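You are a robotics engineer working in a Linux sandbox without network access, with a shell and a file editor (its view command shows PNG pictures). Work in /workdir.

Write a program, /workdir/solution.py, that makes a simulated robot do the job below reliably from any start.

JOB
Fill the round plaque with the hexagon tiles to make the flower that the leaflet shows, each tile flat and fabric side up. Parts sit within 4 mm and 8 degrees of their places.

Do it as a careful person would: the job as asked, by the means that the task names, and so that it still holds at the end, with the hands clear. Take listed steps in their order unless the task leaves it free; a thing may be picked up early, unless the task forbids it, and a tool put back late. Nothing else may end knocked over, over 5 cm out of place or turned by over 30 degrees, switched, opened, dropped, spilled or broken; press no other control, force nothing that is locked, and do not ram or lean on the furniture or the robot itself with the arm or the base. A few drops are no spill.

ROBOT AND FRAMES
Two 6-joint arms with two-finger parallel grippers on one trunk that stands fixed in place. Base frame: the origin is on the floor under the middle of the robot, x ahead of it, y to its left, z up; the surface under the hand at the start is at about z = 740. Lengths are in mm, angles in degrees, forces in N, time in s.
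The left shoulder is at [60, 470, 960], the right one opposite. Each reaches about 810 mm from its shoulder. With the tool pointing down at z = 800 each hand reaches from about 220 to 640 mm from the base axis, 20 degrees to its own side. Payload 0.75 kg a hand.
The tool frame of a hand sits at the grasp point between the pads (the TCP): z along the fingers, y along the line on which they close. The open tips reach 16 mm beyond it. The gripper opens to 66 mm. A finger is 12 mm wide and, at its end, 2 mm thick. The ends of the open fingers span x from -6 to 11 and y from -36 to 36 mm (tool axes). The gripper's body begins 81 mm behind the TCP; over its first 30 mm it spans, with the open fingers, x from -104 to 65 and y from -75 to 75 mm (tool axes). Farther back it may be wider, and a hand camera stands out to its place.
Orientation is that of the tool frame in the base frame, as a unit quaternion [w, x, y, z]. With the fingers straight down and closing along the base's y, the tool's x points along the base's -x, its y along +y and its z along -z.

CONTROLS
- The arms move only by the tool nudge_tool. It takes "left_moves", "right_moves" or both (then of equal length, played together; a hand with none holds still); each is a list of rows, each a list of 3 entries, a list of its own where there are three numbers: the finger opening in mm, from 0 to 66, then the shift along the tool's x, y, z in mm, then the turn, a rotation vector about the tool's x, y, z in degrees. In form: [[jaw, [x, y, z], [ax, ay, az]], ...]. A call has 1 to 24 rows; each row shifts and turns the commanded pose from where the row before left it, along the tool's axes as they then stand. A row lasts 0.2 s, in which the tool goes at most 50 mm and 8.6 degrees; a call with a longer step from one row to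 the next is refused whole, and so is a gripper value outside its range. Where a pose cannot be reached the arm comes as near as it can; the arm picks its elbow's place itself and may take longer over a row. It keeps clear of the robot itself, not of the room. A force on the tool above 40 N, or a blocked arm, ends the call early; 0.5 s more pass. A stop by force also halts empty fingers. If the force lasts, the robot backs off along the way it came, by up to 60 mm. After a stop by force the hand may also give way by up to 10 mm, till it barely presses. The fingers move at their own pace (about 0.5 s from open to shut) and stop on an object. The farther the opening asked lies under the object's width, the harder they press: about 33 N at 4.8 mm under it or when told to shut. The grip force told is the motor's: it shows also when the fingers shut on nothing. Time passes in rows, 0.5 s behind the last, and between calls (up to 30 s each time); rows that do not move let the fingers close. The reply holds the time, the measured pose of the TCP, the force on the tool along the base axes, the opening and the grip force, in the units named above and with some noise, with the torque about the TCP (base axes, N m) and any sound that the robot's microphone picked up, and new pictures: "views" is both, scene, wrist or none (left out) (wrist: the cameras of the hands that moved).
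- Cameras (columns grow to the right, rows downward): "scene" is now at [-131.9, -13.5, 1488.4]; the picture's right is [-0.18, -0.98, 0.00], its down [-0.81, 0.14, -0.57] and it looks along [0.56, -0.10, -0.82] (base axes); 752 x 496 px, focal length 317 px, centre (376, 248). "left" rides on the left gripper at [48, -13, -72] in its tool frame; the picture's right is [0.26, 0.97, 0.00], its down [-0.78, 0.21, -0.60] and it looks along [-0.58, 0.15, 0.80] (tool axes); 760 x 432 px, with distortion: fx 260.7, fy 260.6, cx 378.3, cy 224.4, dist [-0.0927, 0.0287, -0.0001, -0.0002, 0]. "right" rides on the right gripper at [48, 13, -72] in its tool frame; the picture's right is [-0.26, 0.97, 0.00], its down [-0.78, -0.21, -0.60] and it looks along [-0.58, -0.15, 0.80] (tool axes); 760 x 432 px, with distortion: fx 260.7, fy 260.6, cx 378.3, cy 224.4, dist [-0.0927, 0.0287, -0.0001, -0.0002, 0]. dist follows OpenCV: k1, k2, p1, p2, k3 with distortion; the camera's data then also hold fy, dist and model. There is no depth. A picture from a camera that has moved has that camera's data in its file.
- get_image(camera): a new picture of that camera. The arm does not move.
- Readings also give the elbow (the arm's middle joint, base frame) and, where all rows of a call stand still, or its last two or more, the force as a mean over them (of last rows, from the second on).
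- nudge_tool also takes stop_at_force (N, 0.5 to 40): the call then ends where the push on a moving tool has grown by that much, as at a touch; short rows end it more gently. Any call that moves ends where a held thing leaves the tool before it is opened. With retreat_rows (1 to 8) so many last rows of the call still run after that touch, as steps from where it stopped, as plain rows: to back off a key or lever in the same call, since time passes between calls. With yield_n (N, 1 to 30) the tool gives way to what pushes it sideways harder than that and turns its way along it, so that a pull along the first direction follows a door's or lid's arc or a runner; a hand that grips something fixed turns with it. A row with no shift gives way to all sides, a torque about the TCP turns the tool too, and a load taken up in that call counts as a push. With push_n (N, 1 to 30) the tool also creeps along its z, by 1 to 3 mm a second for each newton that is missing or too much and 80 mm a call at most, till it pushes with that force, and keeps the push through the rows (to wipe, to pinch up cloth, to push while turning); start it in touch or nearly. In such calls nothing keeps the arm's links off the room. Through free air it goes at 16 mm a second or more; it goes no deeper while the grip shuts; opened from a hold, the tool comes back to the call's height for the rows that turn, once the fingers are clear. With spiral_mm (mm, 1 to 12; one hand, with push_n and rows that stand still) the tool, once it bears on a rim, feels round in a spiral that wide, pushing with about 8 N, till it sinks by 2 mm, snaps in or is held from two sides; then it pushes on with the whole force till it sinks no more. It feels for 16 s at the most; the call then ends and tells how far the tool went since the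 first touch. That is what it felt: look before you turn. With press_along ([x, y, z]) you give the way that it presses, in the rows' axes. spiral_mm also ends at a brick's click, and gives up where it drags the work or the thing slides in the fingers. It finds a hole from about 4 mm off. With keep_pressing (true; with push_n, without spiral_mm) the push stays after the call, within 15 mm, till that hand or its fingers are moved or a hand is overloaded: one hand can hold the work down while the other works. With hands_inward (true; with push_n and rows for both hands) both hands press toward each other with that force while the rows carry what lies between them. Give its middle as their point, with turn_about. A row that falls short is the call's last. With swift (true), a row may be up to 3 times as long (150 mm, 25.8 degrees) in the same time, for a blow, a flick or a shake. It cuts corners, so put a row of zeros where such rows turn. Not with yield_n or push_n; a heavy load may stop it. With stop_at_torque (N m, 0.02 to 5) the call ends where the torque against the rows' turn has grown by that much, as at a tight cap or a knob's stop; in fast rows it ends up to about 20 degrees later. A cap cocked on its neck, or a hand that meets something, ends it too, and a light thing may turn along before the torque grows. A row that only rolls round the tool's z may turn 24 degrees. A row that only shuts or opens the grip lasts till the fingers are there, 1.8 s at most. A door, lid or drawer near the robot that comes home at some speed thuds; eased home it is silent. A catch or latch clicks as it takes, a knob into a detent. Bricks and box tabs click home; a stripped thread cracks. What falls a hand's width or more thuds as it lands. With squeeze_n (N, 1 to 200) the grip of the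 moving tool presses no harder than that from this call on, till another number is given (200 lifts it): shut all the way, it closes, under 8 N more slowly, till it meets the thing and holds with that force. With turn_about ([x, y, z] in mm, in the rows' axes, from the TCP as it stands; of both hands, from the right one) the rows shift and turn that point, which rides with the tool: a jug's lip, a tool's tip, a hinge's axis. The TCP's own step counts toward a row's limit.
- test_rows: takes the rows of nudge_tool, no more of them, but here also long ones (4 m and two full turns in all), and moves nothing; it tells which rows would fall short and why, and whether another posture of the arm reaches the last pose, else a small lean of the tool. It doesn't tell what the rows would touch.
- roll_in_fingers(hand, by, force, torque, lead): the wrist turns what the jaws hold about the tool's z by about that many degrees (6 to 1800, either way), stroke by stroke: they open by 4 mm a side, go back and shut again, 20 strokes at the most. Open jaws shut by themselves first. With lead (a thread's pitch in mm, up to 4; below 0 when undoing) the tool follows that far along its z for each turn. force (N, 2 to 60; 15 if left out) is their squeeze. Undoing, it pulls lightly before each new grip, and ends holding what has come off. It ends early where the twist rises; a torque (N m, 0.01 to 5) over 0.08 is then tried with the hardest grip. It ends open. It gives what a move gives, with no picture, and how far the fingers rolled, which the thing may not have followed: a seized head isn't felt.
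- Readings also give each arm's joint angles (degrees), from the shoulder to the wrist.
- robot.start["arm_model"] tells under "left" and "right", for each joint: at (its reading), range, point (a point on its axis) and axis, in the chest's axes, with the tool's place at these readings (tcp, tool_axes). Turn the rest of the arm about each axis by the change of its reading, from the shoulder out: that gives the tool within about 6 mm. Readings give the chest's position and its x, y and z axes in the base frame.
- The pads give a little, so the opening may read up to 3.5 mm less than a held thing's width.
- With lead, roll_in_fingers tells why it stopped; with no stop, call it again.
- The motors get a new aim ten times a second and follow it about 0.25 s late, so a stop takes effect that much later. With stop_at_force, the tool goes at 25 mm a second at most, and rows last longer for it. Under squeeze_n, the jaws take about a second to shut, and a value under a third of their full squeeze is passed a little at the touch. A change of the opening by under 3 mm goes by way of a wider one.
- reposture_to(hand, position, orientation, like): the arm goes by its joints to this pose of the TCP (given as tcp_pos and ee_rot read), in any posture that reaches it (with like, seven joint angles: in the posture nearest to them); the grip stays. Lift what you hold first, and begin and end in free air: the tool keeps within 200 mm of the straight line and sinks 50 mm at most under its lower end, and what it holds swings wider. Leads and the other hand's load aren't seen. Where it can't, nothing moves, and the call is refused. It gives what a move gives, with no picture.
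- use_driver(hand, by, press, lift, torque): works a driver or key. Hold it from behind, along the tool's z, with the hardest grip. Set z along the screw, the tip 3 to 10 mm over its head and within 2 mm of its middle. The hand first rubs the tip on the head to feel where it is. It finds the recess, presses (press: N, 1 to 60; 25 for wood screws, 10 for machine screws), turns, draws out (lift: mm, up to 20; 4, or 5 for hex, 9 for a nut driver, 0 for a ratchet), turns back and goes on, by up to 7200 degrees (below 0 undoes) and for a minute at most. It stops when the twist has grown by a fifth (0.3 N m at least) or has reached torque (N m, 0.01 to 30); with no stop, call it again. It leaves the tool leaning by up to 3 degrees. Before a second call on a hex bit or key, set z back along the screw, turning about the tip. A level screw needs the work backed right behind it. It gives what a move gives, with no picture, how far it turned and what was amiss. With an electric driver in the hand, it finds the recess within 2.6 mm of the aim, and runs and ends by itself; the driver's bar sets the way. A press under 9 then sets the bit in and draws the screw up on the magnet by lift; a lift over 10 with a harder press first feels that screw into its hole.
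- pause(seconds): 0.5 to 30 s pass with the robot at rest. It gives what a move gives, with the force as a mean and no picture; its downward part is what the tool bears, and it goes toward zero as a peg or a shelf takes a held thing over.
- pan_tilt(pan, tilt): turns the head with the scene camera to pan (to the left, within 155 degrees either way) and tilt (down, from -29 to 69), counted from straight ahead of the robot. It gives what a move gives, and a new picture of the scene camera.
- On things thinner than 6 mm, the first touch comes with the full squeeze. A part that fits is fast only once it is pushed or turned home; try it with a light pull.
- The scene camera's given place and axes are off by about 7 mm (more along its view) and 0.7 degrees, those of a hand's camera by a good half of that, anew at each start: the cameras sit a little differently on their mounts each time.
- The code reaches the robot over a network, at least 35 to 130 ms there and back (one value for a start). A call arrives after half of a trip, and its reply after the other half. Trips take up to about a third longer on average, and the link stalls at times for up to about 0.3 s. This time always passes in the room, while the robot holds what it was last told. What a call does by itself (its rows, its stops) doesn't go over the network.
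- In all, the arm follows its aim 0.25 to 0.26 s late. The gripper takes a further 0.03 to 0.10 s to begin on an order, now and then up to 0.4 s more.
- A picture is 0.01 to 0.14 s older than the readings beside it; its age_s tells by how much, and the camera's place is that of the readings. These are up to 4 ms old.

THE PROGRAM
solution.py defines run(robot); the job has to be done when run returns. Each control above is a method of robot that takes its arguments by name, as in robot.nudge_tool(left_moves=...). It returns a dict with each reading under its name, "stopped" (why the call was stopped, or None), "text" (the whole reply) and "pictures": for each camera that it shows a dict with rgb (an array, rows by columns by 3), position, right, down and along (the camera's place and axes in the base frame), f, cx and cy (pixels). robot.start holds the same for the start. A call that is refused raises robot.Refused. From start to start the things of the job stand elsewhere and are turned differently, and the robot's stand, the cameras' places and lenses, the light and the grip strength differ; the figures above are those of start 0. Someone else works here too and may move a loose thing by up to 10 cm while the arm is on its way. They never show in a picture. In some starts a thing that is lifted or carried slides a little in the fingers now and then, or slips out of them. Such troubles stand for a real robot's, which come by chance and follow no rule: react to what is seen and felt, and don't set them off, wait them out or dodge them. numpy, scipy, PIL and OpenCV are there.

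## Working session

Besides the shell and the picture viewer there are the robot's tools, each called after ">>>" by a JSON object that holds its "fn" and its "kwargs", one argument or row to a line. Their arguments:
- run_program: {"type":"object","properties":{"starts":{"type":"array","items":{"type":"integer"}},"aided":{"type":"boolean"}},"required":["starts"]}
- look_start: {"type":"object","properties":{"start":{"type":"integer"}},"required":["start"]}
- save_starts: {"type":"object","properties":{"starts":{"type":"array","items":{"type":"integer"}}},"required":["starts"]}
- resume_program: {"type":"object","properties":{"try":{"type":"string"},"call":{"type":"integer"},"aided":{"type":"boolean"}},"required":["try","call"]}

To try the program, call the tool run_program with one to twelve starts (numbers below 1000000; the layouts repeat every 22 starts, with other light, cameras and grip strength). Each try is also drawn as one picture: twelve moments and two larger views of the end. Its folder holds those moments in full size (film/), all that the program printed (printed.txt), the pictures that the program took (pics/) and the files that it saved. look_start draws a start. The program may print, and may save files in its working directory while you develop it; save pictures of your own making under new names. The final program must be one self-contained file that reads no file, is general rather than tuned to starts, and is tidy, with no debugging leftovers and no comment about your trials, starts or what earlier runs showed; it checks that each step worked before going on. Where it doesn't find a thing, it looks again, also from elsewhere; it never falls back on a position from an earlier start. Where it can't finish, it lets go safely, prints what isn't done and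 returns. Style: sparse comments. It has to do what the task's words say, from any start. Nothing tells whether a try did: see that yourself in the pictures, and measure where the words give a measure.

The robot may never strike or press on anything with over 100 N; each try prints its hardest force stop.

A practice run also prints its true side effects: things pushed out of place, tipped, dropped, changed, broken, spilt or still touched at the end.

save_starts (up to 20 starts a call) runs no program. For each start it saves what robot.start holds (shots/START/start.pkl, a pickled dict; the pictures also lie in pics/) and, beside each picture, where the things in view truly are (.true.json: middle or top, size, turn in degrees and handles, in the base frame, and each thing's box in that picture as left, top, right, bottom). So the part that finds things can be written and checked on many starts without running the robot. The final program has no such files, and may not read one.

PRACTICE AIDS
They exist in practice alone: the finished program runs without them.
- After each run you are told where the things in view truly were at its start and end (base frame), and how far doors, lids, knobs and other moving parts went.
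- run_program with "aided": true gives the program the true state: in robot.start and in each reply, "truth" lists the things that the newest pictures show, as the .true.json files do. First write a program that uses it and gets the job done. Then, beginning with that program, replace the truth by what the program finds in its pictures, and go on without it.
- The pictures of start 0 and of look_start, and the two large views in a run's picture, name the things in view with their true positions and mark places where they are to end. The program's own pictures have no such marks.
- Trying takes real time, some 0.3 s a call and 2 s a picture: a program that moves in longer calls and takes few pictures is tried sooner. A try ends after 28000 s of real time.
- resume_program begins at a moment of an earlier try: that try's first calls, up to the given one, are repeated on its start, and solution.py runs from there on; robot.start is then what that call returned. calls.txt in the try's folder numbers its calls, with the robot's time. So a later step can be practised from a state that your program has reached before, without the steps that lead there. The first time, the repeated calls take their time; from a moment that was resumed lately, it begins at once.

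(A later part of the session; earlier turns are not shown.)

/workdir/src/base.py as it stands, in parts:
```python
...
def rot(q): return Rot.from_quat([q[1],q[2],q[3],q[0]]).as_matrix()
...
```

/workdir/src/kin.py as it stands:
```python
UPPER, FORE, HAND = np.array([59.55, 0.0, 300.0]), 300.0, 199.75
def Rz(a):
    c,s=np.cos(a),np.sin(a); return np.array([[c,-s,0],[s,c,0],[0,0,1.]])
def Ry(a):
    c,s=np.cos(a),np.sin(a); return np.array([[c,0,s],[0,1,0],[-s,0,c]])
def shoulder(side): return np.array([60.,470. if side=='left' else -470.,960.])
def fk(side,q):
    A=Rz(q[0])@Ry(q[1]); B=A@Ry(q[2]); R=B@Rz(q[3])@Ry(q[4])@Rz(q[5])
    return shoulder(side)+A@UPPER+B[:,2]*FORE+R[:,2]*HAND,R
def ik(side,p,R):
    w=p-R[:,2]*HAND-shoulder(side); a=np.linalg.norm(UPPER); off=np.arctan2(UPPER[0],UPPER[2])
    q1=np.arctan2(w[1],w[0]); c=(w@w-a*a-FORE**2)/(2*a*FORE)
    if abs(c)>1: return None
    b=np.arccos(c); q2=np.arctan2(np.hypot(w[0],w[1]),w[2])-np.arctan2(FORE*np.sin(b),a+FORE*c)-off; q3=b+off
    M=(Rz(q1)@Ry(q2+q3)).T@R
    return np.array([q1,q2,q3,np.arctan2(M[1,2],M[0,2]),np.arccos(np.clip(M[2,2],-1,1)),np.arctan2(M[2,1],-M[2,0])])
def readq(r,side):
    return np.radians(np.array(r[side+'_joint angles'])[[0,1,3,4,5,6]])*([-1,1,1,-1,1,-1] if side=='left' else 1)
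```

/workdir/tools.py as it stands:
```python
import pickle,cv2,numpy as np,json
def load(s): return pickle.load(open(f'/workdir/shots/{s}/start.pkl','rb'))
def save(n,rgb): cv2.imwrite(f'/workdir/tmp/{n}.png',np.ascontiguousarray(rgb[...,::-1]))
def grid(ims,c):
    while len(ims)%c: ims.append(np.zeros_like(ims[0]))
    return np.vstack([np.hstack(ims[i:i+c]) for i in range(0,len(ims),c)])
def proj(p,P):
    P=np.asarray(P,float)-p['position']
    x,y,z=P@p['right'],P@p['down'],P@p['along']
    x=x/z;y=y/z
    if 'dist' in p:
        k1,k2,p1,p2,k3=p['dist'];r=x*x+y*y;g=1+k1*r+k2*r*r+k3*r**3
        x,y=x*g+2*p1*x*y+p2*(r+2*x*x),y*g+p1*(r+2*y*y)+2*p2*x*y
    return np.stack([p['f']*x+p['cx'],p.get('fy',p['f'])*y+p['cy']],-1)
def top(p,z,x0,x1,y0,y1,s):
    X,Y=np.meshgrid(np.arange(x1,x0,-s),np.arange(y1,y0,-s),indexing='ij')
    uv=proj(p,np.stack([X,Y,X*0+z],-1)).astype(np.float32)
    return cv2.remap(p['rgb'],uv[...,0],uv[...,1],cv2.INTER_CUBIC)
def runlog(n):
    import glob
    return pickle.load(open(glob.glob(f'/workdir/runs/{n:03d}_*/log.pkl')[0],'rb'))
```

>>> {"fn": "run_program", "kwargs": {
  "starts": [2,7,8,11],
  "aided": true
}}

```text
start 2: the program crashed; ended at 152 s after 98 calls; force stops 0; side effects: none; picture: runs/004_start2/film.png
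truly, at the start (base frame, mm): hexagon tile middle [574.0, 294.0, 760.0], turned -180.0 degrees; hexagon tile middle [632.0, -140.0, 760.0], turned -71.0 degrees; hexagon tile middle [362.0, 207.0, 749.0], turned 36.0 degrees; hexagon tile middle [745.0, -237.0, 757.0], turned -113.0 degrees; hexagon tile middle [539.0, -331.0, 760.0], turned 32.0 degrees; hexagon tile middle [609.0, -227.0, 760.0], turned -64.0 degrees; hexagon tile middle [492.0, 316.0, 760.0], turned 105.0 degrees; hexagon tile middle [635.0, 463.0, 760.0], turned -51.0 degrees; hexagon tile middle [736.0, 413.0, 760.0], turned 163.0 degrees; hexagon tile middle [360.0, -85.0, 749.0], turned 130.0 degrees; hexagon tile middle [693.0, -356.0, 760.0], turned -20.0 degrees; hexagon tile middle [692.0, 231.0, 760.0], turned -46.0 degrees; hexagon tile middle [532.0, 410.0, 760.0], turned -74.0 degrees; hexagon tile middle [420.0, 423.0, 760.0], turned 88.0 degrees; hexagon tile middle [360.0, 346.0, 749.0], turned 85.0 degrees; hexagon tile middle [445.0, -145.0, 760.0], turned -64.0 degrees
truly, at the end (base frame, mm): hexagon tile middle [574.0, 294.0, 760.0], turned -180.0 degrees; hexagon tile middle [632.0, -140.0, 760.0], turned -71.0 degrees; hexagon tile middle [362.0, 207.0, 749.0], turned 36.0 degrees; hexagon tile middle [745.0, -237.0, 757.0], turned -113.0 degrees; hexagon tile middle [539.0, -331.0, 760.0], turned 32.0 degrees; hexagon tile middle [609.0, -227.0, 760.0], turned -64.0 degrees; hexagon tile middle [492.0, 316.0, 760.0], turned 105.0 degrees; hexagon tile middle [635.0, 463.0, 760.0], turned -51.0 degrees; hexagon tile middle [736.0, 413.0, 760.0], turned 163.0 degrees; hexagon tile middle [360.0, -85.0, 749.0], turned 130.0 degrees; hexagon tile middle [693.0, -356.0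, 760.0], turned -20.0 degrees; hexagon tile middle [692.0, 231.0, 760.0], turned -46.0 degrees; hexagon tile middle [532.0, 410.0, 760.0], turned -74.0 degrees; hexagon tile middle [420.0, 423.0, 760.0], turned 88.0 degrees; hexagon tile middle [360.0, 346.0, 749.0], turned 85.0 degrees; hexagon tile middle [445.0, -145.0, 760.0], turned -64.0 degrees
6.0 0.0 None
58  91.4 cmd [ 370. -100.  880.] err [-6.  -3.6 -8.3] [ 0.6  -0.89  0.29] q [ 41.7  18.4 110.6  44.1  30.9 107.2] F [-3.3, -2.3, 0.3] 66.0 0.2 None
63  98.5 cmd [460. -80. 880.] err [-6.4 -3.2 -8.2] [ 0.92 -1.01  0.13] q [ 40.3  27.8  94.5  25.6  27.9 140.5] F [-3.5, -2.8, 2.1] 66.0 0.1 None
68  105.5 cmd [520. -60. 860.] err [-3.2 -4.2 -9.8] [ 0.38 -1.21  0.02] q [ 37.5  40.2  76.4  23.1  33.9 141.4] F [-5.2, -4.9, 1.0] 66.0 0.0 None
73  112.5 cmd [560. -20. 880.] err [ -2.   -3.1 -13.1] [ 0.36 -1.41  0.45] q [ 38.3  51.9  50.7  16.7  47.  150.5] F [-5.5, -5.5, -0.3] 66.0 0.1 None
78  119.7 cmd [ 590. -130.  860.] err [ -3.9  -8.3 -24.9] [ 0.99 -2.24  0.83] q [ 26.5  46.   68.2  28.   41.6 129.8] F [8.3, 2.9, -1.8] 66.0 0.2 None
83  127.2 cmd [ 660. -300.  880.] err [ -7.4  -3.3 -30.6] [ 1.07 -2.92  0.96] q [ 11.4  42.1  72.4  22.   38.1 142.8] F [0.2, -0.3, -2.9] 66.0 0.1 None
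88  134.6 cmd [ 550. -350.  880.] err [ -2.5   0.6 -17.8] [ 0.93 -1.66  0.16] q [  7.9  22.1 106.3  36.8  26.2 122.9] F [5.3, 1.9, -2.6] 66.0 0.1 None
93  142.8 cmd [480. -60. 860.] err [ -5.7  -3.  -11. ] [ 0.27 -1.13  0.15] q [ 40.7  34.7  87.1  23.9  27.9 142.5] F [-4.1, -3.6, 1.3] 66.0 0.2 None
94  144.2 cmd [480. -60. 860.] err [ -4.8  -2.9 -10.9] [ 0.24 -1.01  0.08] q [ 40.7  34.8  86.9  23.8  27.9 142.6] F [-5.4, -4.1, 0.8] 66.0 0.0 None
95  145.8 cmd [480. -60. 860.] err [ -4.8  -2.5 -10.9] [ 0.57 -0.94  0.19] q [ 40.6  34.9  86.8  24.4  28.2 142.1] F [-4.2, -3.9, 1.5] 44.2 0.0 None
96  147.4 cmd [480. -60. 860.] err [ -3.9  -3.  -10.8] [ 0.35 -1.14 -0.09] q [ 40.6  34.9  86.6  23.8  28.2 142.4] F [-4.7, -4.7, 0.2] 20.1 0.2 None
97  149.0 cmd [480. -60. 860.] err [ -3.8  -3.1 -11. ] [ 0.38 -1.21  0.02] q [ 40.6  34.9  86.6  23.7  28.3 142.6] F [-1.9, -2.7, 2.0] 6.1 0.2 None
[]
98  152.0 cmd [ 420. -480. 1050.] err [ -0.7   0.4 -14.1] [ 1.07 -1.45  0.7 ] q [-15.7 -13.4 115.5  30.6  59.8 118.3] F [-0.1, -1.0, -3.0] 65.6 0.0 None
Traceback (most recent call last):
  File "solution.py", line 60, in run
    try: main(robot)
         ~~~~^^^^^^^
  File "solution.py", line 86, in main
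    c=np.array([t for t in pl if t['name']=='round plaque'][0]['centre'])
               ~~~~~~~~~~~~~~~~~~~~~~~~~~~~~~~~~~~~~~~~~~~~^^^
IndexError: list index out of range

start 7: the program crashed; ended at 154 s after 98 calls; force stops 0; side effects: none; picture: runs/004_start7/film.png
truly, at the start (base frame, mm): hexagon tile middle [595.0, 446.0, 755.0], turned -38.0 degrees; hexagon tile middle [680.0, -194.0, 760.0], turned 74.0 degrees; hexagon tile middle [362.0, 332.0, 749.0], turned -81.0 degrees; hexagon tile middle [676.0, -409.0, 760.0], turned -8.0 degrees; hexagon tile middle [387.0, -287.0, 755.0], turned -132.0 degrees; hexagon tile middle [478.0, -407.0, 760.0], turned -94.0 degrees; hexagon tile middle [392.0, 197.0, 756.0], turned 28.0 degrees; hexagon tile middle [685.0, 236.0, 760.0], turned -103.0 degrees; hexagon tile middle [613.0, 322.0, 760.0], turned 128.0 degrees; hexagon tile middle [451.0, -192.0, 760.0], turned -86.0 degrees; hexagon tile middle [551.0, -419.0, 760.0], turned -11.0 degrees; hexagon tile middle [705.0, 376.0, 760.0], turned -29.0 degrees; hexagon tile middle [520.0, 434.0, 759.0], turned 8.0 degrees; hexagon tile middle [450.0, 311.0, 760.0], turned 101.0 degrees; hexagon tile middle [526.0, 278.0, 760.0], turned 172.0 degrees; hexagon tile middle [375.0, -214.0, 749.0], turned 82.0 degrees
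truly, at the end (base frame, mm): hexagon tile middle [595.0, 446.0, 755.0], turned -38.0 degrees; hexagon tile middle [680.0, -194.0, 760.0], turned 74.0 degrees; hexagon tile middle [362.0, 332.0, 749.0], turned -81.0 degrees; hexagon tile middle [676.0, -409.0, 760.0], turned -8.0 degrees; hexagon tile middle [387.0, -287.0, 755.0], turned -132.0 degrees; hexagon tile middle [478.0, -407.0, 760.0], turned -94.0 degrees; hexagon tile middle [392.0, 197.0, 756.0], turned 28.0 degrees; hexagon tile middle [685.0, 236.0, 760.0], turned -103.0 degrees; hexagon tile middle [613.0, 322.0, 760.0], turned 128.0 degrees; hexagon tile middle [451.0, -192.0, 760.0], turned -86.0 degrees; hexagon tile middle [551.0, -419.0, 760.0], turned -11.0 degrees; hexagon tile middle [705.0, 376.0, 760.0], turned -29.0 degrees; hexagon tile middle [520.0, 434.0, 759.0], turned 8.0 degrees; hexagon tile middle [450.0, 311.0, 760.0], turned 101.0 degrees; hexagon tile middle [526.0, 278.0, 760.0], turned 172.0 degrees; hexagon tile middle [375.0, -214.0, 749.0], turned 82.0 degrees
.7, -0.3, 2.7] 66.3 0.2 None
58  92.1 cmd [ 370. -100.  880.] err [-6.4 -2.8 -6. ] [ 0.86 -0.92  0.54] q [ 41.7  18.2 110.4  43.6  31.4 108.1] F [-2.9, -3.1, 0.6] 66.3 0.0 None
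63  99.6 cmd [460. -80. 880.] err [-6.7 -2.2 -8.5] [ 0.48 -0.99  0.16] q [ 40.6  27.8  94.5  24.7  27.5 141.6] F [-3.5, -3.7, 1.0] 66.3 0.1 None
68  106.7 cmd [520. -60. 860.] err [ -6.8  -4.5 -10.4] [ 0.39 -0.74  0.4 ] q [ 37.7  39.6  77.9  23.9  32.7 141.1] F [-4.4, -3.5, 0.1] 66.3 0.0 None
73  113.7 cmd [560. -20. 880.] err [ -3.   -4.  -13.1] [ 0.35 -0.89  0.38] q [ 38.2  51.2  52.1  17.4  46.  149.7] F [-5.8, -5.2, 0.6] 66.3 0.0 None
78  120.9 cmd [ 590. -130.  860.] err [ -4.3  -5.3 -26.1] [ 1.04 -2.23  0.68] q [ 26.7  46.3  67.8  28.   41.7 129.9] F [8.5, 3.7, -2.3] 66.3 0.0 None
83  128.6 cmd [ 660. -300.  880.] err [ -7.1  -3.7 -29.8] [ 1.21 -2.9   0.89] q [ 11.3  42.   72.3  22.   38.3 142.7] F [2.5, 0.1, -2.4] 66.3 0.0 None
88  136.0 cmd [ 550. -350.  880.] err [ -1.7  -1.  -14.5] [ 0.78 -1.81  0.38] q [  7.7  21.8 106.   35.8  26.8 124. ] F [5.6, 0.6, -1.7] 66.3 0.1 None
93  144.2 cmd [480. -60. 860.] err [-2.8 -2.4 -9.3] [ 0.32 -0.84 -0.06] q [ 40.5  34.9  86.5  24.   28.3 142.2] F [-4.6, -3.7, 0.6] 66.3 0.0 None
94  145.6 cmd [480. -60. 860.] err [-1.9 -2.2 -9.2] [ 0.23 -0.9  -0.09] q [ 40.5  35.   86.2  23.8  28.3 142.3] F [-5.6, -4.2, 0.7] 66.3 0.0 None
95  147.2 cmd [480. -60. 860.] err [-2.2 -2.1 -8.9] [ 0.4  -1.23 -0.08] q [ 40.5  35.1  85.9  23.5  29.  142.6] F [-4.6, -3.5, 0.5] 44.0 0.0 None
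96  148.8 cmd [480. -60. 860.] err [-1.5 -1.9 -8.7] [ 0.27 -1.02 -0.02] q [ 40.5  35.1  85.9  23.5  28.7 142.7] F [-0.9, -1.7, 1.7] 20.0 0.1 None
97  150.5 cmd [480. -60. 860.] err [-1.5 -2.1 -9.7] [ 0.33 -1.23  0.17] q [ 40.5  35.2  85.8  23.3  28.8 143.1] F [-2.4, -2.1, 1.6] 6.1 0.1 None
[]
98  153.5 cmd [ 420. -480. 1050.] err [  0.5  -0.7 -11.5] [ 1.2  -1.52  0.74] q [-15.8 -13.2 114.9  30.5  60.3 118.3] F [0.5, 1.0, -2.2] 65.7 0.1 None
Traceback (most recent call last):
  File "solution.py", line 60, in run
    try: main(robot)
         ~~~~^^^^^^^
  File "solution.py", line 86, in main
    c=np.array([t for t in pl if t['name']=='round plaque'][0]['centre'])
               ~~~~~~~~~~~~~~~~~~~~~~~~~~~~~~~~~~~~~~~~~~~~^^^
IndexError: list index out of range

start 8: the program crashed; ended at 148 s after 98 calls; force stops 0; side effects: none; picture: runs/004_start8/film.png
truly, at the start (base frame, mm): hexagon tile middle [525.0, 392.0, 756.0], turned -166.0 degrees; hexagon tile middle [610.0, -239.0, 760.0], turned -41.0 degrees; hexagon tile middle [548.0, 294.0, 760.0], turned 173.0 degrees; hexagon tile middle [641.0, -350.0, 760.0], turned -44.0 degrees; hexagon tile middle [517.0, -441.0, 760.0], turned 35.0 degrees; hexagon tile middle [386.0, -221.0, 755.0], turned 13.0 degrees; hexagon tile middle [591.0, 135.0, 760.0], turned -151.0 degrees; hexagon tile middle [701.0, 174.0, 760.0], turned -155.0 degrees; hexagon tile middle [446.0, 408.0, 749.0], turned -68.0 degrees; hexagon tile middle [364.0, -40.0, 749.0], turned 17.0 degrees; hexagon tile middle [711.0, -212.0, 760.0], turned 175.0 degrees; hexagon tile middle [369.0, -138.0, 749.0], turned 115.0 degrees; hexagon tile middle [396.0, 315.0, 756.0], turned 43.0 degrees; hexagon tile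 middle [393.0, 140.0, 756.0], turned 14.0 degrees; hexagon tile middle [475.0, 289.0, 760.0], turned -106.0 degrees; hexagon tile middle [687.0, -441.0, 760.0], turned 90.0 degrees
truly, at the end (base frame, mm): hexagon tile middle [525.0, 392.0, 756.0], turned -166.0 degrees; hexagon tile middle [610.0, -239.0, 760.0], turned -41.0 degrees; hexagon tile middle [548.0, 294.0, 760.0], turned 173.0 degrees; hexagon tile middle [641.0, -350.0, 760.0], turned -44.0 degrees; hexagon tile middle [517.0, -441.0, 760.0], turned 35.0 degrees; hexagon tile middle [386.0, -221.0, 755.0], turned 13.0 degrees; hexagon tile middle [591.0, 135.0, 760.0], turned -151.0 degrees; hexagon tile middle [701.0, 174.0, 760.0], turned -155.0 degrees; hexagon tile middle [446.0, 408.0, 749.0], turned -68.0 degrees; hexagon tile middle [364.0, -40.0, 749.0], turned 17.0 degrees; hexagon tile middle [711.0, -212.0, 760.0], turned 175.0 degrees; hexagon tile middle [369.0, -138.0, 749.0], turned 115.0 degrees; hexagon tile middle [396.0, 315.0, 756.0], turned 43.0 degrees; hexagon tile middle [393.0, 140.0, 756.0], turned 14.0 degrees; hexagon tile middle [475.0, 289.0, 760.0], turned -106.0 degrees; hexagon tile middle [687.0, -441.0, 760.0], turned 90.0 degrees
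F [-0.3, 0.0, 1.2] 65.7 0.0 None
58  89.3 cmd [ 370. -100.  880.] err [-7.1 -3.9 -4.6] [ 0.89 -0.83  0.21] q [ 41.7  17.9 110.7  43.7  31.4 107.6] F [-2.5, -1.9, 1.6] 65.7 0.2 None
63  96.3 cmd [460. -80. 880.] err [-6.1 -3.6 -9. ] [ 0.71 -1.04 -0.04] q [ 40.3  27.8  94.7  25.5  27.5 140.5] F [-4.0, -3.7, 0.6] 65.7 0.0 None
68  103.1 cmd [520. -60. 860.] err [-4.7 -2.  -9.1] [ 0.43 -1.    0.31] q [ 37.8  40.1  76.6  23.2  33.7 141.8] F [-4.7, -4.1, 0.3] 65.7 0.0 None
73  109.9 cmd [560. -20. 880.] err [-1.5 -4.1 -9.8] [ 0.54 -1.19  0.34] q [ 38.1  51.5  50.8  17.   47.3 150.1] F [-5.9, -4.7, -1.2] 65.7 0.1 None
78  116.8 cmd [ 590. -130.  860.] err [ -2.7  -6.1 -26.1] [ 0.96 -2.5   0.98] q [ 26.7  46.5  67.3  27.6  42.  130.5] F [8.3, 4.1, -2.3] 65.7 0.1 None
83  124.2 cmd [ 660. -300.  880.] err [ -7.8  -3.6 -29.1] [ 1.05 -2.69  0.8 ] q [ 11.4  41.8  72.7  22.3  37.9 142.4] F [1.0, 0.3, -2.8] 65.7 0.1 None
88  131.4 cmd [ 550. -350.  880.] err [ -2.5  -1.  -17. ] [ 0.95 -1.8   0.21] q [  7.6  22.  106.2  36.5  26.7 123.1] F [5.3, 1.2, -2.3] 65.7 0.0 None
93  139.3 cmd [480. -60. 860.] err [-4.8 -2.1 -8.2] [ 0.29 -0.8   0.37] q [ 40.7  34.5  86.9  23.9  28.  142.8] F [-4.3, -3.4, 0.8] 65.7 0.0 None
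94  140.7 cmd [480. -60. 860.] err [-3.8 -1.6 -8.7] [ 0.25 -0.84  0.19] q [ 40.7  34.7  86.6  23.7  28.1 142.8] F [-3.5, -3.0, 0.8] 65.7 0.1 None
95  142.3 cmd [480. -60. 860.] err [-4.8 -1.8 -8.6] [ 0.47 -1.16  0.05] q [ 40.7  34.7  86.4  23.5  28.7 142.9] F [-4.6, -2.5, 1.0] 43.8 0.0 None
96  143.8 cmd [480. -60. 860.] err [-4.1 -2.  -8.4] [ 0.56 -1.   -0.09] q [ 40.6  34.8  86.4  24.1  28.7 142.2] F [-0.6, -1.4, 1.0] 20.0 0.0 None
97  145.4 cmd [480. -60. 860.] err [-3.3 -3.1 -8.8] [ 0.23 -1.28  0.14] q [ 40.6  34.8  86.4  23.1  28.7 143.2] F [-1.7, -2.2, 1.3] 6.3 0.1 None
[]
98  148.4 cmd [ 420. -480. 1050.] err [ -2.2  -0.3 -13. ] [ 1.24 -1.53  0.64] q [-15.9 -13.6 115.6  30.6  60.2 118. ] F [1.9, -0.3, -1.0] 66.0 0.0 None
Traceback (most recent call last):
  File "solution.py", line 60, in run
    try: main(robot)
         ~~~~^^^^^^^
  File "solution.py", line 86, in main
    c=np.array([t for t in pl if t['name']=='round plaque'][0]['centre'])
               ~~~~~~~~~~~~~~~~~~~~~~~~~~~~~~~~~~~~~~~~~~~~^^^
IndexError: list index out of range

start 11: the program crashed; ended at 157 s after 98 calls; force stops 0; side effects: none; picture: runs/004_start11/film.png
truly, at the start (base frame, mm): hexagon tile middle [592.0, 405.0, 749.0], turned 161.0 degrees; hexagon tile middle [369.0, -302.0, 749.0], turned 105.0 degrees; hexagon tile middle [357.0, 94.0, 749.0], turned 126.0 degrees; hexagon tile middle [528.0, -263.0, 760.0], turned -108.0 degrees; hexagon tile middle [707.0, -419.0, 760.0], turned -85.0 degrees; hexagon tile middle [511.0, -476.0, 760.0], turned 92.0 degrees; hexagon tile middle [665.0, 142.0, 760.0], turned 152.0 degrees; hexagon tile middle [542.0, 224.0, 760.0], turned 14.0 degrees; hexagon tile middle [456.0, 221.0, 760.0],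 turned -72.0 degrees; hexagon tile middle [613.0, -285.0, 760.0], turned 162.0 degrees; hexagon tile middle [625.0, -442.0, 760.0], turned -56.0 degrees; hexagon tile middle [352.0, 215.0, 749.0], turned -178.0 degrees; hexagon tile middle [726.0, 325.0, 760.0], turned -14.0 degrees; hexagon tile middle [478.0, 327.0, 760.0], turned 121.0 degrees; hexagon tile middle [704.0, 241.0, 760.0], turned -79.0 degrees; hexagon tile middle [704.0, -338.0, 760.0], turned -69.0 degrees
truly, at the end (base frame, mm): hexagon tile middle [592.0, 405.0, 749.0], turned 161.0 degrees; hexagon tile middle [369.0, -302.0, 749.0], turned 105.0 degrees; hexagon tile middle [357.0, 94.0, 749.0], turned 126.0 degrees; hexagon tile middle [528.0, -263.0, 760.0], turned -108.0 degrees; hexagon tile middle [707.0, -419.0, 760.0], turned -85.0 degrees; hexagon tile middle [511.0, -476.0, 760.0], turned 92.0 degrees; hexagon tile middle [665.0, 142.0, 760.0], turned 152.0 degrees; hexagon tile middle [542.0, 224.0, 760.0], turned 14.0 degrees; hexagon tile middle [456.0, 221.0, 760.0], turned -72.0 degrees; hexagon tile middle [613.0, -285.0, 760.0], turned 162.0 degrees; hexagon tile middle [625.0, -442.0, 760.0], turned -56.0 degrees; hexagon tile middle [352.0, 215.0, 749.0], turned -178.0 degrees; hexagon tile middle [726.0, 325.0, 760.0], turned -14.0 degrees; hexagon tile middle [478.0, 327.0, 760.0], turned 121.0 degrees; hexagon tile middle [704.0, 241.0, 760.0], turned -79.0 degrees; hexagon tile middle [704.0, -338.0, 760.0], turned -69.0 degrees
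 -1.3, 1.6] 66.2 0.1 None
58  94.2 cmd [ 370. -100.  880.] err [-7.2 -5.1 -7.6] [ 0.79 -0.84  0.52] q [ 41.6  18.1 111.   44.3  31.1 107.2] F [-3.1, -2.7, 0.7] 66.2 0.1 None
63  101.7 cmd [460. -80. 880.] err [-6.3 -3.5 -8.6] [ 0.82 -1.3   0.49] q [ 40.3  27.9  94.3  25.   28.2 141.4] F [-5.3, -3.9, 0.3] 66.2 0.1 None
68  108.9 cmd [520. -60. 860.] err [ -5.4  -3.9 -11.2] [ 0.39 -1.15  0.29] q [ 37.7  40.1  77.   23.3  33.5 141.6] F [-4.8, -4.3, 0.3] 66.2 0.1 None
73  116.2 cmd [560. -20. 880.] err [ -3.5  -5.  -13.1] [ 0.57 -1.21  0.25] q [ 38.2  51.1  52.2  17.4  46.3 149.5] F [-6.9, -5.1, 0.5] 66.2 0.1 None
78  123.6 cmd [ 590. -130.  860.] err [ -5.   -4.7 -25.7] [ 0.94 -2.29  0.65] q [ 26.9  46.1  68.   27.8  41.5 130.1] F [9.3, 3.0, -2.0] 66.2 0.0 None
83  131.4 cmd [ 660. -300.  880.] err [ -6.3  -3.2 -27. ] [ 0.96 -2.6   0.62] q [ 11.4  41.8  72.2  22.   38.1 142.6] F [-1.7, -0.2, -2.6] 66.2 0.1 None
88  139.1 cmd [ 550. -350.  880.] err [ -2.8   1.2 -17.8] [ 0.91 -1.95  0.08] q [  8.   22.1 106.2  36.2  26.4 123.6] F [5.3, 0.9, -2.3] 66.2 0.1 None
93  147.5 cmd [480. -60. 860.] err [-5.6 -4.1 -7.6] [ 0.33 -1.23  0.17] q [ 40.6  34.3  87.1  23.7  28.5 142.7] F [-4.7, -4.0, 0.4] 66.2 0.0 None
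94  149.0 cmd [480. -60. 860.] err [-4.9 -3.8 -7.1] [ 0.36 -1.24  0.07] q [ 40.6  34.4  86.9  23.6  28.6 142.8] F [-4.5, -4.4, 1.0] 66.2 0.0 None
95  150.6 cmd [480. -60. 860.] err [-4.9 -3.3 -6.9] [ 0.46 -1.05 -0.12] q [ 40.6  34.4  86.8  23.9  28.6 142.4] F [-2.9, -2.3, 1.2] 44.1 0.1 None
96  152.2 cmd [480. -60. 860.] err [-4.5 -3.7 -7.1] [ 0.29 -1.1   0.1 ] q [ 40.6  34.4  86.8  23.5  28.6 142.8] F [-1.6, -0.6, 0.6] 20.0 0.1 None
97  153.9 cmd [480. -60. 860.] err [-4.6 -3.2 -7. ] [ 0.46 -1.05 -0.12] q [ 40.6  34.4  86.7  23.8  28.6 142.4] F [-3.3, -2.1, 0.7] 5.9 0.1 None
[]
98  156.9 cmd [ 420. -480. 1050.] err [ -0.9  -0.8 -14.5] [ 1.16 -1.55  0.88] q [-15.9 -13.3 115.5  30.6  59.9 118.2] F [1.1, 0.3, -2.4] 65.9 0.1 None
Traceback (most recent call last):
  File "solution.py", line 60, in run
    try: main(robot)
         ~~~~^^^^^^^
  File "solution.py", line 86, in main
    c=np.array([t for t in pl if t['name']=='round plaque'][0]['centre'])
               ~~~~~~~~~~~~~~~~~~~~~~~~~~~~~~~~~~~~~~~~~~~~^^^
IndexError: list index out of range
```

```bash
cd /workdir; ls runs; tail -18 runs/004*/printed.txt | cut -c1-260
```

```text
002_start1
003_start0
004_start11
004_start2
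004_start7
004_start8tail: option used in invalid context -- 1
```

```bash
cd /workdir; cat >> tools.py <<'E'
def rl(name): return pickle.load(open(f'/workdir/runs/{name}/log.pkl','rb'))
E
cat >> src/kin.py <<'E'
def jac(side,q):
    A=Rz(q[0])@Ry(q[1]); B=A@Ry(q[2]); C=B@Rz(q[3]); D=C@Ry(q[4])
    s=shoulder(side); e=s+A@UPPER; w=e+B[:,2]*FORE; p=w+D[:,2]*HAND
    ax=np.array([[0,0,1.],A[:,1],A[:,1],B[:,2],C[:,1],D[:,2]])
    return np.vstack([np.cross(ax,p-np.array([s,s,e,w,w,w])).T,ax.T])
def fuse(r,side):
    q=readq(r,side); p,R=fk(side,q); J=jac(side,q)
    e=np.r_[np.array(r[side+'_tcp_pos'])-p,Rot.from_matrix(rot(r[side+'_ee_rot'])@R.T).as_rotvec()]
    w=np.r_[[1/0.12]*3,[1/np.radians(.1)]*3]
    A=np.vstack([J*w[:,None],np.eye(6)/np.radians(.04)])
    return q+np.linalg.lstsq(A,np.r_[e*w,np.zeros(6)],rcond=None)[0],e
E
cat > an2.py <<'E'
from tools import *
exec(open('src/base.py').read()); exec(open('src/kin.py').read())
rows=[];E=[]
for st in (2,7,8,11):
  L=rl(f'004_start{st}')
  for side in ('left','right'):
    r=L[0][2]; cp,cR=np.array(r[side+'_tcp_pos']),rot(r[side+'_ee_rot'])
    for i,(n,k,r,t) in enumerate(L):
        if n=='reposture_to' and k['hand']==side: cp,cR=np.array(k['position']),rot(k['orientation'])
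        for row in k.get(side+'_moves',[]):
            cp=cp+cR@row[1]; cR=cR@Rot.from_rotvec(np.radians(row[2])).as_matrix()
        if t and side+'_moves' in k:
            q,e=fuse(r,side); qc=ik(side,cp,cR); E.append(e)
            tau=jac(side,q).T@np.r_[np.array(r[side+'_wrist_force'])/1000,r[side+'_moment']]
            rows.append(np.r_[np.degrees(qc),np.degrees(q-qc),tau])
E=np.array(E);print(E.mean(0),E[:,:3].std(0),np.degrees(E[:,3:].std(0)))
A=np.array(rows).reshape(4,2,8,4,18); np.save('tmp/fr.npy',A)
for sd in (0,1):
  for p in range(8):
    a=A[:,sd,p]; print(a[0,3,:6].round(),'centre',((a[:,1,6:12]+a[:,3,6:12])/2).mean(0),'half',((a[:,1,6:12]-a[:,3,6:12])/2).mean(0))
print('by start')
for s in range(4):
  for sd in (0,1):
    a=A[s,sd]; print('centre',((a[:,1,6:12]+a[:,3,6:12])/2).mean(0),'half',((a[:,1,6:12]-a[:,3,6:12])/2).mean(0),'half big',((a[:,0,6:12]-a[:,2,6:12])/2).mean(0))
    print('    tau',((a[:,1,12:]+a[:,3,12:])/2).mean(0),((a[:,1,12:]-a[:,3,12:])/2).mean(0))
print(A[0,1,:,:,6:12].reshape(-1,6)[:20])
E
python3 an2.py
```

```text
[-0.03 -0.06 -0.07  0.    0.   -0.  ] [0.25 0.3  0.37] [0.06 0.06 0.08]
[-13.   0. 131. -49.  40. -86.] centre [0.08 0.71 0.4  0.1  0.17 0.1 ] half [ 0.03  0.63  0.3   0.3   0.07 -0.16]
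[ -42.   18.  109.  -44.   31. -108.] centre [-0.05  1.    0.48 -0.02 -0.02  0.2 ] half [ 0.16  0.66  0.45  0.06  0.15 -0.01]
[ -40.   28.   93.  -24.   28. -142.] centre [ 0.02  1.08  0.6  -0.17  0.06  0.27] half [0.13 0.88 0.34 0.02 0.16 0.14]
[ -38.   40.   76.  -23.   34. -142.] centre [ 0.04  1.28  0.59 -0.17  0.05  0.31] half [ 0.18  0.98  0.19 -0.07  0.22  0.18]
[ -38.   51.   50.  -17.   47. -150.] centre [ 0.03  1.31  0.6  -0.04 -0.02  0.2 ] half [0.09 0.9  0.23 0.13 0.   0.07]
[ -27.   44.   67.  -28.   42. -130.] centre [-0.09  1.43  0.46  0.08 -0.06 -0.03] half [0.12 0.95 0.28 0.08 0.16 0.02]
[ -12.   40.   72.  -22.   38. -143.] centre [-0.01  1.43  0.39  0.08  0.05  0.06] half [ 0.08  0.93  0.15  0.15  0.13 -0.12]
[  -8.   20.  106.  -36.   26. -124.] centre [-0.07  1.09  0.34  0.07  0.03 -0.  ] half [0.19 0.79 0.33 0.   0.09 0.1 ]
[ 13.   0. 131.  49.  40.  86.] centre [-0.02  0.59  0.46 -0.22  0.02 -0.13] half [ 0.11  0.56  0.4   0.16  0.25 -0.01]
[ 42.  18. 109.  44.  31. 108.] centre [-0.03  0.85  0.57 -0.08 -0.03 -0.11] half [ 0.11  0.79  0.24 -0.04  0.21  0.19]
[ 40.  28.  93.  24.  28. 142.] centre [-0.06  1.09  0.65  0.31 -0.05 -0.5 ] half [0.14 0.84 0.36 0.08 0.1  0.02]
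[ 38.  40.  76.  23.  34. 142.] centre [-0.05  1.35  0.38  0.23  0.22 -0.29] half [ 0.07  0.98  0.29  0.21  0.19 -0.01]
[ 38.  51.  50.  17.  47. 150.] centre [-0.06  1.41  0.59  0.1   0.11 -0.17] half [0.13 0.95 0.08 0.12 0.11 0.08]
[ 27.  44.  67.  28.  42. 130.] centre [-0.09  1.38  0.58  0.04  0.14 -0.23] half [0.13 0.92 0.41 0.19 0.03 0.13]
[ 12.  40.  72.  22.  38. 143.] centre [-0.09  1.37  0.48  0.09  0.03 -0.28] half [0.13 0.95 0.21 0.15 0.14 0.05]
[  8.  20. 106.  36.  26. 124.] centre [-0.09  1.02  0.47  0.12  0.18 -0.33] half [ 0.07  0.81  0.22  0.11  0.21 -0.06]
by start
centre [-0.02  1.14  0.54 -0.   -0.02  0.14] half [ 0.09  0.87  0.28  0.14  0.1  -0.06] half big [0.05 0.86 0.35 0.16 0.19 0.02]
    tau [ 0.05  0.37  0.01  0.01 -0.09  0.01] [0.06 1.19 0.59 0.12 0.04 0.02]
centre [-0.06  1.18  0.51  0.11  0.07 -0.31] half [0.14 0.88 0.22 0.12 0.19 0.04] half big [0.09 0.87 0.23 0.06 0.23 0.19]
    tau [ 0.06  0.54  0.25 -0.02  0.02 -0.  ] [-0.07  1.1   0.52 -0.05  0.04  0.02]
centre [ 0.03  1.17  0.48 -0.09  0.14  0.24] half [0.16 0.82 0.25 0.08 0.17 0.02] half big [0.14 0.87 0.23 0.09 0.27 0.07]
    tau [ 0.13  0.33  0.03  0.04 -0.12  0.  ] [ 0.24  1.07  0.44  0.11 -0.07  0.01]
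centre [-0.06  1.11  0.53  0.03  0.09 -0.21] half [0.15 0.8  0.26 0.05 0.11 0.14] half big [0.06 0.85 0.28 0.11 0.2  0.06]
    tau [-0.06  0.34 -0.14 -0.02 -0.17 -0.02] [-0.26  1.04  0.18 -0.04 -0.19  0.03]
centre [-0.02  1.17  0.45  0.06  0.02  0.09] half [0.12 0.84 0.3  0.05 0.13 0.09] half big [ 0.08  0.83  0.31  0.16  0.27 -0.04]
    tau [ 0.07  0.3  -0.01  0.01 -0.13 -0.01] [0.06 1.06 0.47 0.1  0.02 0.02]
centre [-0.08  1.11  0.56  0.07  0.06 -0.24] half [ 0.06  0.84  0.27  0.16  0.16 -0.03] half big [0.02 0.82 0.26 0.06 0.26 0.07]
    tau [-0.06  0.35  0.03 -0.02 -0.09 -0.  ] [-0.05  1.15  0.45 -0.04 -0.01  0.03]
centre [-0.03  1.19  0.46 -0.   -0.02  0.09] half [0.13 0.82 0.32 0.06 0.09 0.06] half big [ 0.11  0.83  0.31 -0.07  0.18  0.25]
    tau [ 0.02  0.36  0.1   0.01 -0.02 -0.  ] [0.16 1.13 0.57 0.11 0.03 0.  ]
centre [-0.04  1.13  0.5   0.09  0.09 -0.25] half [0.09 0.88 0.36 0.16 0.17 0.03] half big [0.07 0.82 0.49 0.11 0.09 0.11]
    tau [-0.12  0.37  0.17 -0.02  0.02  0.01] [ 0.09  1.35  0.83 -0.05  0.19  0.03]
[[ 0.27  1.35  0.64 -0.24  0.24  0.67]
 [ 0.13  1.29  0.71 -0.08  0.25 -0.05]
 [-0.29  0.12  0.26  0.05 -0.34 -0.75]
 [-0.16  0.1   0.16 -0.25 -0.24 -0.25]
 [-0.01  1.62  1.15  0.57  0.04 -0.44]
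 [ 0.15  1.6   0.73 -0.34  0.32  0.35]
 [-0.09 -0.11  0.6   0.33 -0.37 -0.46]
 [-0.1   0.03  0.42  0.06 -0.38 -0.34]
 [ 0.06  1.9   1.08  0.54  0.2  -0.53]
 [ 0.01  1.81  1.16  0.85  0.09 -1.03]
 [-0.14  0.36  0.05  0.03 -0.11 -0.54]
 [-0.22  0.33  0.13 -0.16  0.07 -0.43]
 [-0.2   2.32  0.56  0.03  0.28 -0.11]
 [ 0.1   2.42  0.36  0.24  0.58 -0.01]
 [-0.08  0.51 -0.09 -0.07 -0.19 -0.2 ]
 [-0.09  0.65 -0.43 -0.17  0.17  0.19]
 [-0.04  2.6   0.41  0.27  0.51  0.06]
 [ 0.1   2.63  0.52  0.29  0.31 -0.14]
 [-0.07  0.39  0.64 -0.22  0.04 -0.25]
 [-0.23  0.29  1.03  0.28 -0.36 -0.34]]
```

```bash
cd /workdir; cat > an3.py <<'E'
from tools import *
from scipy.optimize import least_squares
from scipy.ndimage import map_coordinates, gaussian_filter
exec(open('src/base.py').read()); exec(open('src/kin.py').read())
def U(a): a=np.radians(a); return np.stack([np.cos(a),np.sin(a),0*a],-1)
ax=[(i,j) for i in range(-2,3) for j in range(-2,3) if abs(i+j)<=2]
C=np.array([i*U(30)+j*U(90) for i,j in ax])
W=[(c,U(a)) for c in C for a in range(30,390,60) if np.linalg.norm(C-c-U(a),axis=1).min()>.5]
def model(g):
    pitch,m,dep,drop=g
    P=[];N=[];K=[]
    for c,n in W:
        t=np.array([-n[1],n[0],0])
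        for s in (-8,-4,0,4,8):
            for k,z in ((1,0),(2,-dep)):
                P.append(c*pitch+n*m+t*s+[0,0,z]);N.append(n);K.append(k)
    for a in range(0,360,3): P.append(128*U(a)-[0,0,drop]);N.append(U(a));K.append(0)
    return np.array(P),np.array(N),np.array(K)
def place(x,P,o): return (P@Rot.from_rotvec(x[3:6]/100).as_matrix().T)+x[:3]
def match(p,x,g,rng):
    P,N,K=model(g); Q=place(x,P,0); uv=proj(p,Q); T=np.cross(N,[0,0,1]); t=proj(p,place(x,P+T,0))-uv; n=np.c_[t[:,1],-t[:,0]]; n/=np.linalg.norm(n,axis=1)[:,None]
    n*=np.sign(((proj(p,place(x,P+N,0))-uv)*n).sum(1))[:,None]
    face=((p['position']-Q)*N).sum(1)/(p['position'][2]-x[2])
    s=np.arange(-rng-2,rng+2.01,.25); S=uv[:,None]+n[:,None]*s[None,:,None]
    im=gaussian_filter(p['rgb'].astype(float),(.6,.6,0))
    v=np.stack([map_coordinates(im[...,c],[S[...,1],S[...,0]],order=1) for c in range(3)],-1)
    d=v[:,8:]-v[:,:-8]; s=s[4:-4]
    sc=np.where((K==0)[:,None],d[...,2],np.where(((K==1)&(face<0))[:,None],d[...,0],-d[...,1]))
    j=sc.argmax(1); ok=(sc.max(1)>12)&(S.min((1,2))>2)&(S[...,0].max(1)<757)&(S[...,1].max(1)<429)&((K==0)|((K==1)&((face>.05)|(face<-.25)))|((K==2)&(face<-.25)))
    fing=((v.max(2)<95)&(v[...,0]-v[...,2]<.22*v.max(2))).any(1)
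    ok&=~fing
    return ok,(uv+n*s[j][:,None])[ok],n[ok]
def res(p,x,g,M):
    ok,uv,n=M; return ((proj(p,place(x,model(g)[0][ok],0))-uv)*n).sum(1)
if __name__=='__main__':
  g=np.array([45,22.7,12,1.5])
  for name,c in (('003_start0',(542,-50)),('004_start2',(560,52)),('004_start7',(535,-3)),('004_start8',(542,-50)),('004_start11',(548,-46))):
    L=rl(name); pics=[];X=[]
    for i,l in enumerate(L[1:]):
      for side in ('left','right'):
        p=l[2]['pictures'].get(side)
        if p is None or np.hypot(*(p['position'][:2]-c))>110 or l[2][side+'_gripper_width']<60: continue
        x=np.array([*c,775,0,0,0.])
        for rng in (30,25,15,8,4,2):
            M=match(p,x,g,rng); P=model(g)[0][M[0]]
            x=least_squares(lambda x:((proj(p,place(x,P,0))-M[1])*M[2]).sum(1),x,loss='cauchy',f_scale=rng/4).x
        r=res(p,x,g,M)
        R=Rot.from_rotvec(x[3:]/100).as_matrix(); tcp=np.array(l[2][side+'_tcp_pos'])
        print(name,i+1,side,tcp,'true-read tcp',R.T@(tcp-x[:3])+[*c,775]-tcp,'rot',-np.degrees(x[3:]/100),len(r),np.median(abs(r)).round(2))
        if np.median(abs(r))<.8: pics.append(p);X.append(x)
    for it in range(2):
        Ms=[match(p,x,g,2) for p,x in zip(pics,X)]
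        def f(v):
            P=model([*v[:3],1.5])[0]
            return np.concatenate([((proj(p,place(v[3+6*i:9+6*i],P[M[0]],0))-M[1])*M[2]).sum(1) for i,(p,M) in enumerate(zip(pics,Ms))])
        o=least_squares(f,np.r_[g[:3],np.ravel(X)],loss='cauchy',f_scale=.5); g[:3]=o.x[:3]; X=o.x[3:].reshape(-1,6)
    print(g,np.median(abs(o.fun)))
E
time python3 an3.py
```

```text
003_start0 9 right [516.9 -93.1 940. ] true-read tcp [-1.42  5.18 -5.05] rot [-4.58 -1.34  1.2 ] 277 0.55
003_start0 10 right [535.4 -76.2 870.9] true-read tcp [-4.26  5.05 -5.26] rot [-4.06 -1.63  1.67] 308 0.49
003_start0 11 right [538.8 -72.6 826.3] true-read tcp [-5.99  6.74 -5.45] rot [-3.92 -1.68  2.18] 251 0.53
003_start0 15 right [537.6 -72.3 822.7] true-read tcp [-6.34  7.02 -5.65] rot [-3.9  -1.64  2.29] 246 0.56
[44.99 22.35  7.86  1.5 ] 0.14778275083407427
004_start2 21 left [458.4  80.4 876.9] true-read tcp [24.22  8.69  3.66] rot [-4.67  4.7   5.49] 159 0.24
004_start2 26 left [517.6  59.6 855.6] true-read tcp [23.99  8.8   4.1 ] rot [-4.94  4.61  5.12] 292 0.24
004_start2 31 left [557.   20.3 872.5] true-read tcp [22.55  8.45  4.66] rot [-5.06  4.96  4.01] 290 0.23
004_start2 36 left [588.3 129.9 855.1] true-read tcp [22.88  8.12  6.28] rot [-5.53  3.89  4.76] 250 0.25
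004_start2 48 left [475.3  63.4 851.4] true-read tcp [24.44  8.41  3.53] rot [-4.52  4.75  5.55] 183 0.24
004_start2 77 right [558.8 -23.8 870.3] true-read tcp [21.79 -2.98 10.34] rot [ 1.67  3.14 -0.23] 221 0.22
[44.94 22.34  7.66  1.5 ] 0.24052438025241032
004_start7 26 left [517.6  60.2 853.2] true-read tcp [-13.51  -9.63   4.37] rot [ 3.47 -4.32 -4.74] 198 0.24
004_start7 31 left [557.2  21.  873. ] true-read tcp [-12.18  -9.13   4.11] rot [ 3.67 -4.55 -3.63] 283 0.2
004_start7 48 left [477.2  63.9 851.1] true-read tcp [-13.83 -10.08   4.75] rot [ 3.26 -4.26 -5.13] 132 0.22
004_start7 67 right [459.  -83.  876.7] true-read tcp [-13.41  -1.91   0.04] rot [-1.24 -0.89  1.73] 132 0.23
004_start7 72 right [519.1 -61.9 854.4] true-read tcp [-12.87  -1.71  -0.31] rot [-1.45 -0.87  1.57] 165 0.23
004_start7 77 right [559.7 -24.  869.8] true-read tcp [-12.21  -2.36  -0.45] rot [-1.61 -1.    0.96] 283 0.21
004_start7 94 right [478.1 -62.2 850.8] true-read tcp [-13.37  -2.04   0.2 ] rot [-1.29 -0.75  1.67] 114 0.22
[44.98 22.36  7.82  1.5 ] 0.22170025722494313
004_start8 31 left [558.6  20.5 873.6] true-read tcp [ 2.57  7.31 -5.58] rot [-1.42  1.95  0.66] 255 0.23
004_start8 67 right [459.7 -81.7 875.1] true-read tcp [1.32 2.44 2.4 ] rot [ 2.33  0.57 -3.97] 163 0.21
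004_start8 72 right [519.4 -62.6 855.1] true-read tcp [1.38 2.34 2.39] rot [ 2.38  0.51 -3.91] 316 0.23
004_start8 77 right [560.2 -23.  872.8] true-read tcp [0.92 3.6  2.98] rot [ 2.58  0.67 -3.73] 276 0.23
004_start8 82 right [ 588.8 -132.1  854. ] true-read tcp [2.06 0.99 1.91] rot [ 1.89  0.45 -4.1 ] 276 0.22
004_start8 94 right [476.2 -61.6 851.3] true-read tcp [1.2  2.43 2.39] rot [ 2.43  0.51 -3.91] 211 0.21
[44.98 22.35  7.89  1.5 ] 0.23137257844942383
004_start11 31 left [558.   19.8 872.1] true-read tcp [-1.29  3.34  9.58] rot [-1.37 -0.11  2.68] 229 0.24
004_start11 67 right [461.2 -81.8 876.5] true-read tcp [14.06 -1.6   5.99] rot [0.52 0.66 0.53] 169 0.21
004_start11 72 right [519.5 -61.6 856.7] true-read tcp [14.64 -1.32  6.34] rot [0.71 0.68 0.72] 298 0.19
004_start11 77 right [558.6 -22.4 871.3] true-read tcp [14.56 -0.39  6.7 ] rot [0.74 0.86 1.25] 256 0.17
004_start11 82 right [ 590.8 -132.7  854.7] true-read tcp [14.58 -0.31  7.8 ] rot [1.02 0.51 0.91] 258 0.21
004_start11 94 right [475.1 -63.8 852.9] true-read tcp [14.56 -1.5   6.11] rot [0.57 0.74 0.59] 188 0.18
[44.97 22.36  7.93  1.5 ] 0.2358197952167089
real	0m10.544s
user	0m14.338s
sys	0m0.196s
```

```bash
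cd /workdir; cat > an4.py <<'E'
from an3 import *
def toolcam(side,p):
    s=1 if side=='right' else -1
    r=np.array([-.2557*s,.9667,0]);a=np.array([-.5767,-.1527*s,.8025]);r/=np.linalg.norm(r);a-=r*(a@r);a/=np.linalg.norm(a)
    return dict(p,position=np.array([48.4,12.8*s,-72.4]),right=r,along=a,down=np.cross(a,r))
def fmodel(g,w):
    xh,xl,th,ty,tx,bx=g;P=[];T=[];K=[]
    for s in (-1,1):
        for u in (.25,.4,.55,.7,.85): P.append([xh+(xl-xh)*u,s*w/2,16]);T.append([-s,0,0])
        for d in range(3,27,3):
            P.append([xh+tx*d,s*(w/2+th+ty*d),16-d]);T.append(-s*np.array([tx,s*ty,-1]))
            P.append([xl+bx*d,s*w/2,16-d]);T.append(s*np.array([bx,0,-1]))
    return np.array(P),np.array(T)
def cam(p,x):
    R=Rot.from_rotvec(x[3:]/100).as_matrix()
    return dict(p,position=p['position']+x[:3],right=R@p['right'],down=R@p['down'],along=R@p['along'])
def fmatch(p,g,w,rng):
    P,T=fmodel(g,w);uv=proj(p,P);t=proj(p,P+T)-uv;n=np.c_[t[:,1],-t[:,0]];n/=np.linalg.norm(n,axis=1)[:,None];n=-n
    s=np.arange(-rng-2,rng+2.01,.25); S=uv[:,None]+n[:,None]*s[None,:,None]
    v=map_coordinates(gaussian_filter(p['rgb'].astype(float).mean(2),.6),[S[...,1],S[...,0]],order=1)
    d=v[:,8:]-v[:,:-8];return uv+n*s[4:-4][d.argmax(1)][:,None],n
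g=np.array([7,-3,1.5,.36,.18,-.15]);D=[];X=[]
for name in ('003_start0','004_start2','004_start7','004_start8','004_start11'):
    L=rl(name)
    for side in ('left','right'):
        d=[(toolcam(side,l[2]['pictures'][side]),l[2][side+'_gripper_width']) for l in L[1:] if side in l[2]['pictures'] and len(l[1].get(side+'_moves',[]))==4 and not np.any(l[1][side+'_moves'][0][1]) and l[2][side+'_gripper_width']>30]
        if d: D.append(d)
n0=len(D)
for s in range(20):
    if s in (0,2,7,8,11): continue
    r=load(s)
    for side in ('left','right'): D.append([(toolcam(side,r['pictures'][side]),r[side+'_gripper_width'])])
X=np.zeros((len(D),6))
for rng in (25,15,8,4,2):
    M=[[fmatch(cam(p,x),g,w,rng) for p,w in d] for d,x in zip(D,X)]
    def f(v):
        X=v[6:].reshape(-1,6)
        r=np.concatenate([((proj(cam(p,x),fmodel(v[:6],w)[0])-m[0])*m[1]).sum(1) for d,x,ms in zip(D,X,M) for (p,w),m in zip(d,ms)])
        c=rng/5; return np.r_[np.sign(r)*c*np.sqrt(np.log1p((r/c)**2)),(X/[2.5,2.5,2.5,.5,.5,.5]).ravel()*1.0]
    o=least_squares(f,np.r_[g,X.ravel()],max_nfev=8);g=o.x[:6];X=o.x[6:].reshape(-1,6);print(np.round(g,3).tolist(),np.median(abs(o.fun)))
print(X[:n0]);print(X.mean(0),X.std(0),abs(X).max(0));np.save('tmp/mount.npy',X[:n0])
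ims=[]
for d,x in list(zip(D,X))[:16]:
    p,w=d[0];im=cv2.resize(p['rgb'][110:290,220:540],None,fx=1.5,fy=1.5,interpolation=cv2.INTER_CUBIC)
    for u in proj(cam(p,x),fmodel(g,w)[0]): cv2.circle(im,tuple(np.int32((u-[220,110]+.5)*1.5)),1,(0,255,0),-1)
    ims.append(im)
save('a',grid(ims,4))
E
time python3 an4.py
```

```text
[9.732, -0.378, 1.603, 0.294, 0.242, -0.172] 0.5455744869381021
[10.084, -0.391, -0.153, 0.356, 0.224, -0.166] 0.3591629096294448
[10.084, -0.372, -0.348, 0.372, 0.221, -0.17] 0.31615523952672575
[10.026, -0.34, -0.141, 0.392, 0.216, -0.176] 0.2757832062496726
[9.857, -0.25, 0.435, 0.409, 0.21, -0.191] 0.24315025704989612
[[-0.3   3.08 -0.9  -0.48 -0.    0.53]
 [ 0.56  2.61  0.99  0.03  0.15 -0.2 ]
 [ 5.37 -0.84 -5.8   0.17  0.08 -0.11]
 [ 3.32 -1.92 -6.91 -0.22  0.02  0.49]
 [-0.48 -1.51 -3.88  0.02 -0.02  0.05]
 [-4.39 -0.79  5.28  0.25 -0.09 -0.17]
 [ 1.39  0.96  2.68  0.02  0.09 -0.28]
 [ 1.5   4.04 -7.21 -0.02 -0.06 -0.28]
 [ 5.95  2.65 -2.91 -0.04  0.09 -0.04]]
[ 0.   -0.12  0.67  0.    0.01  0.01] [2.99 2.68 4.36 0.21 0.12 0.29] [ 6.78  5.78 13.24  0.52  0.25  0.66]
real	0m58.568s
user	1m5.764s
sys	0m0.246s
```

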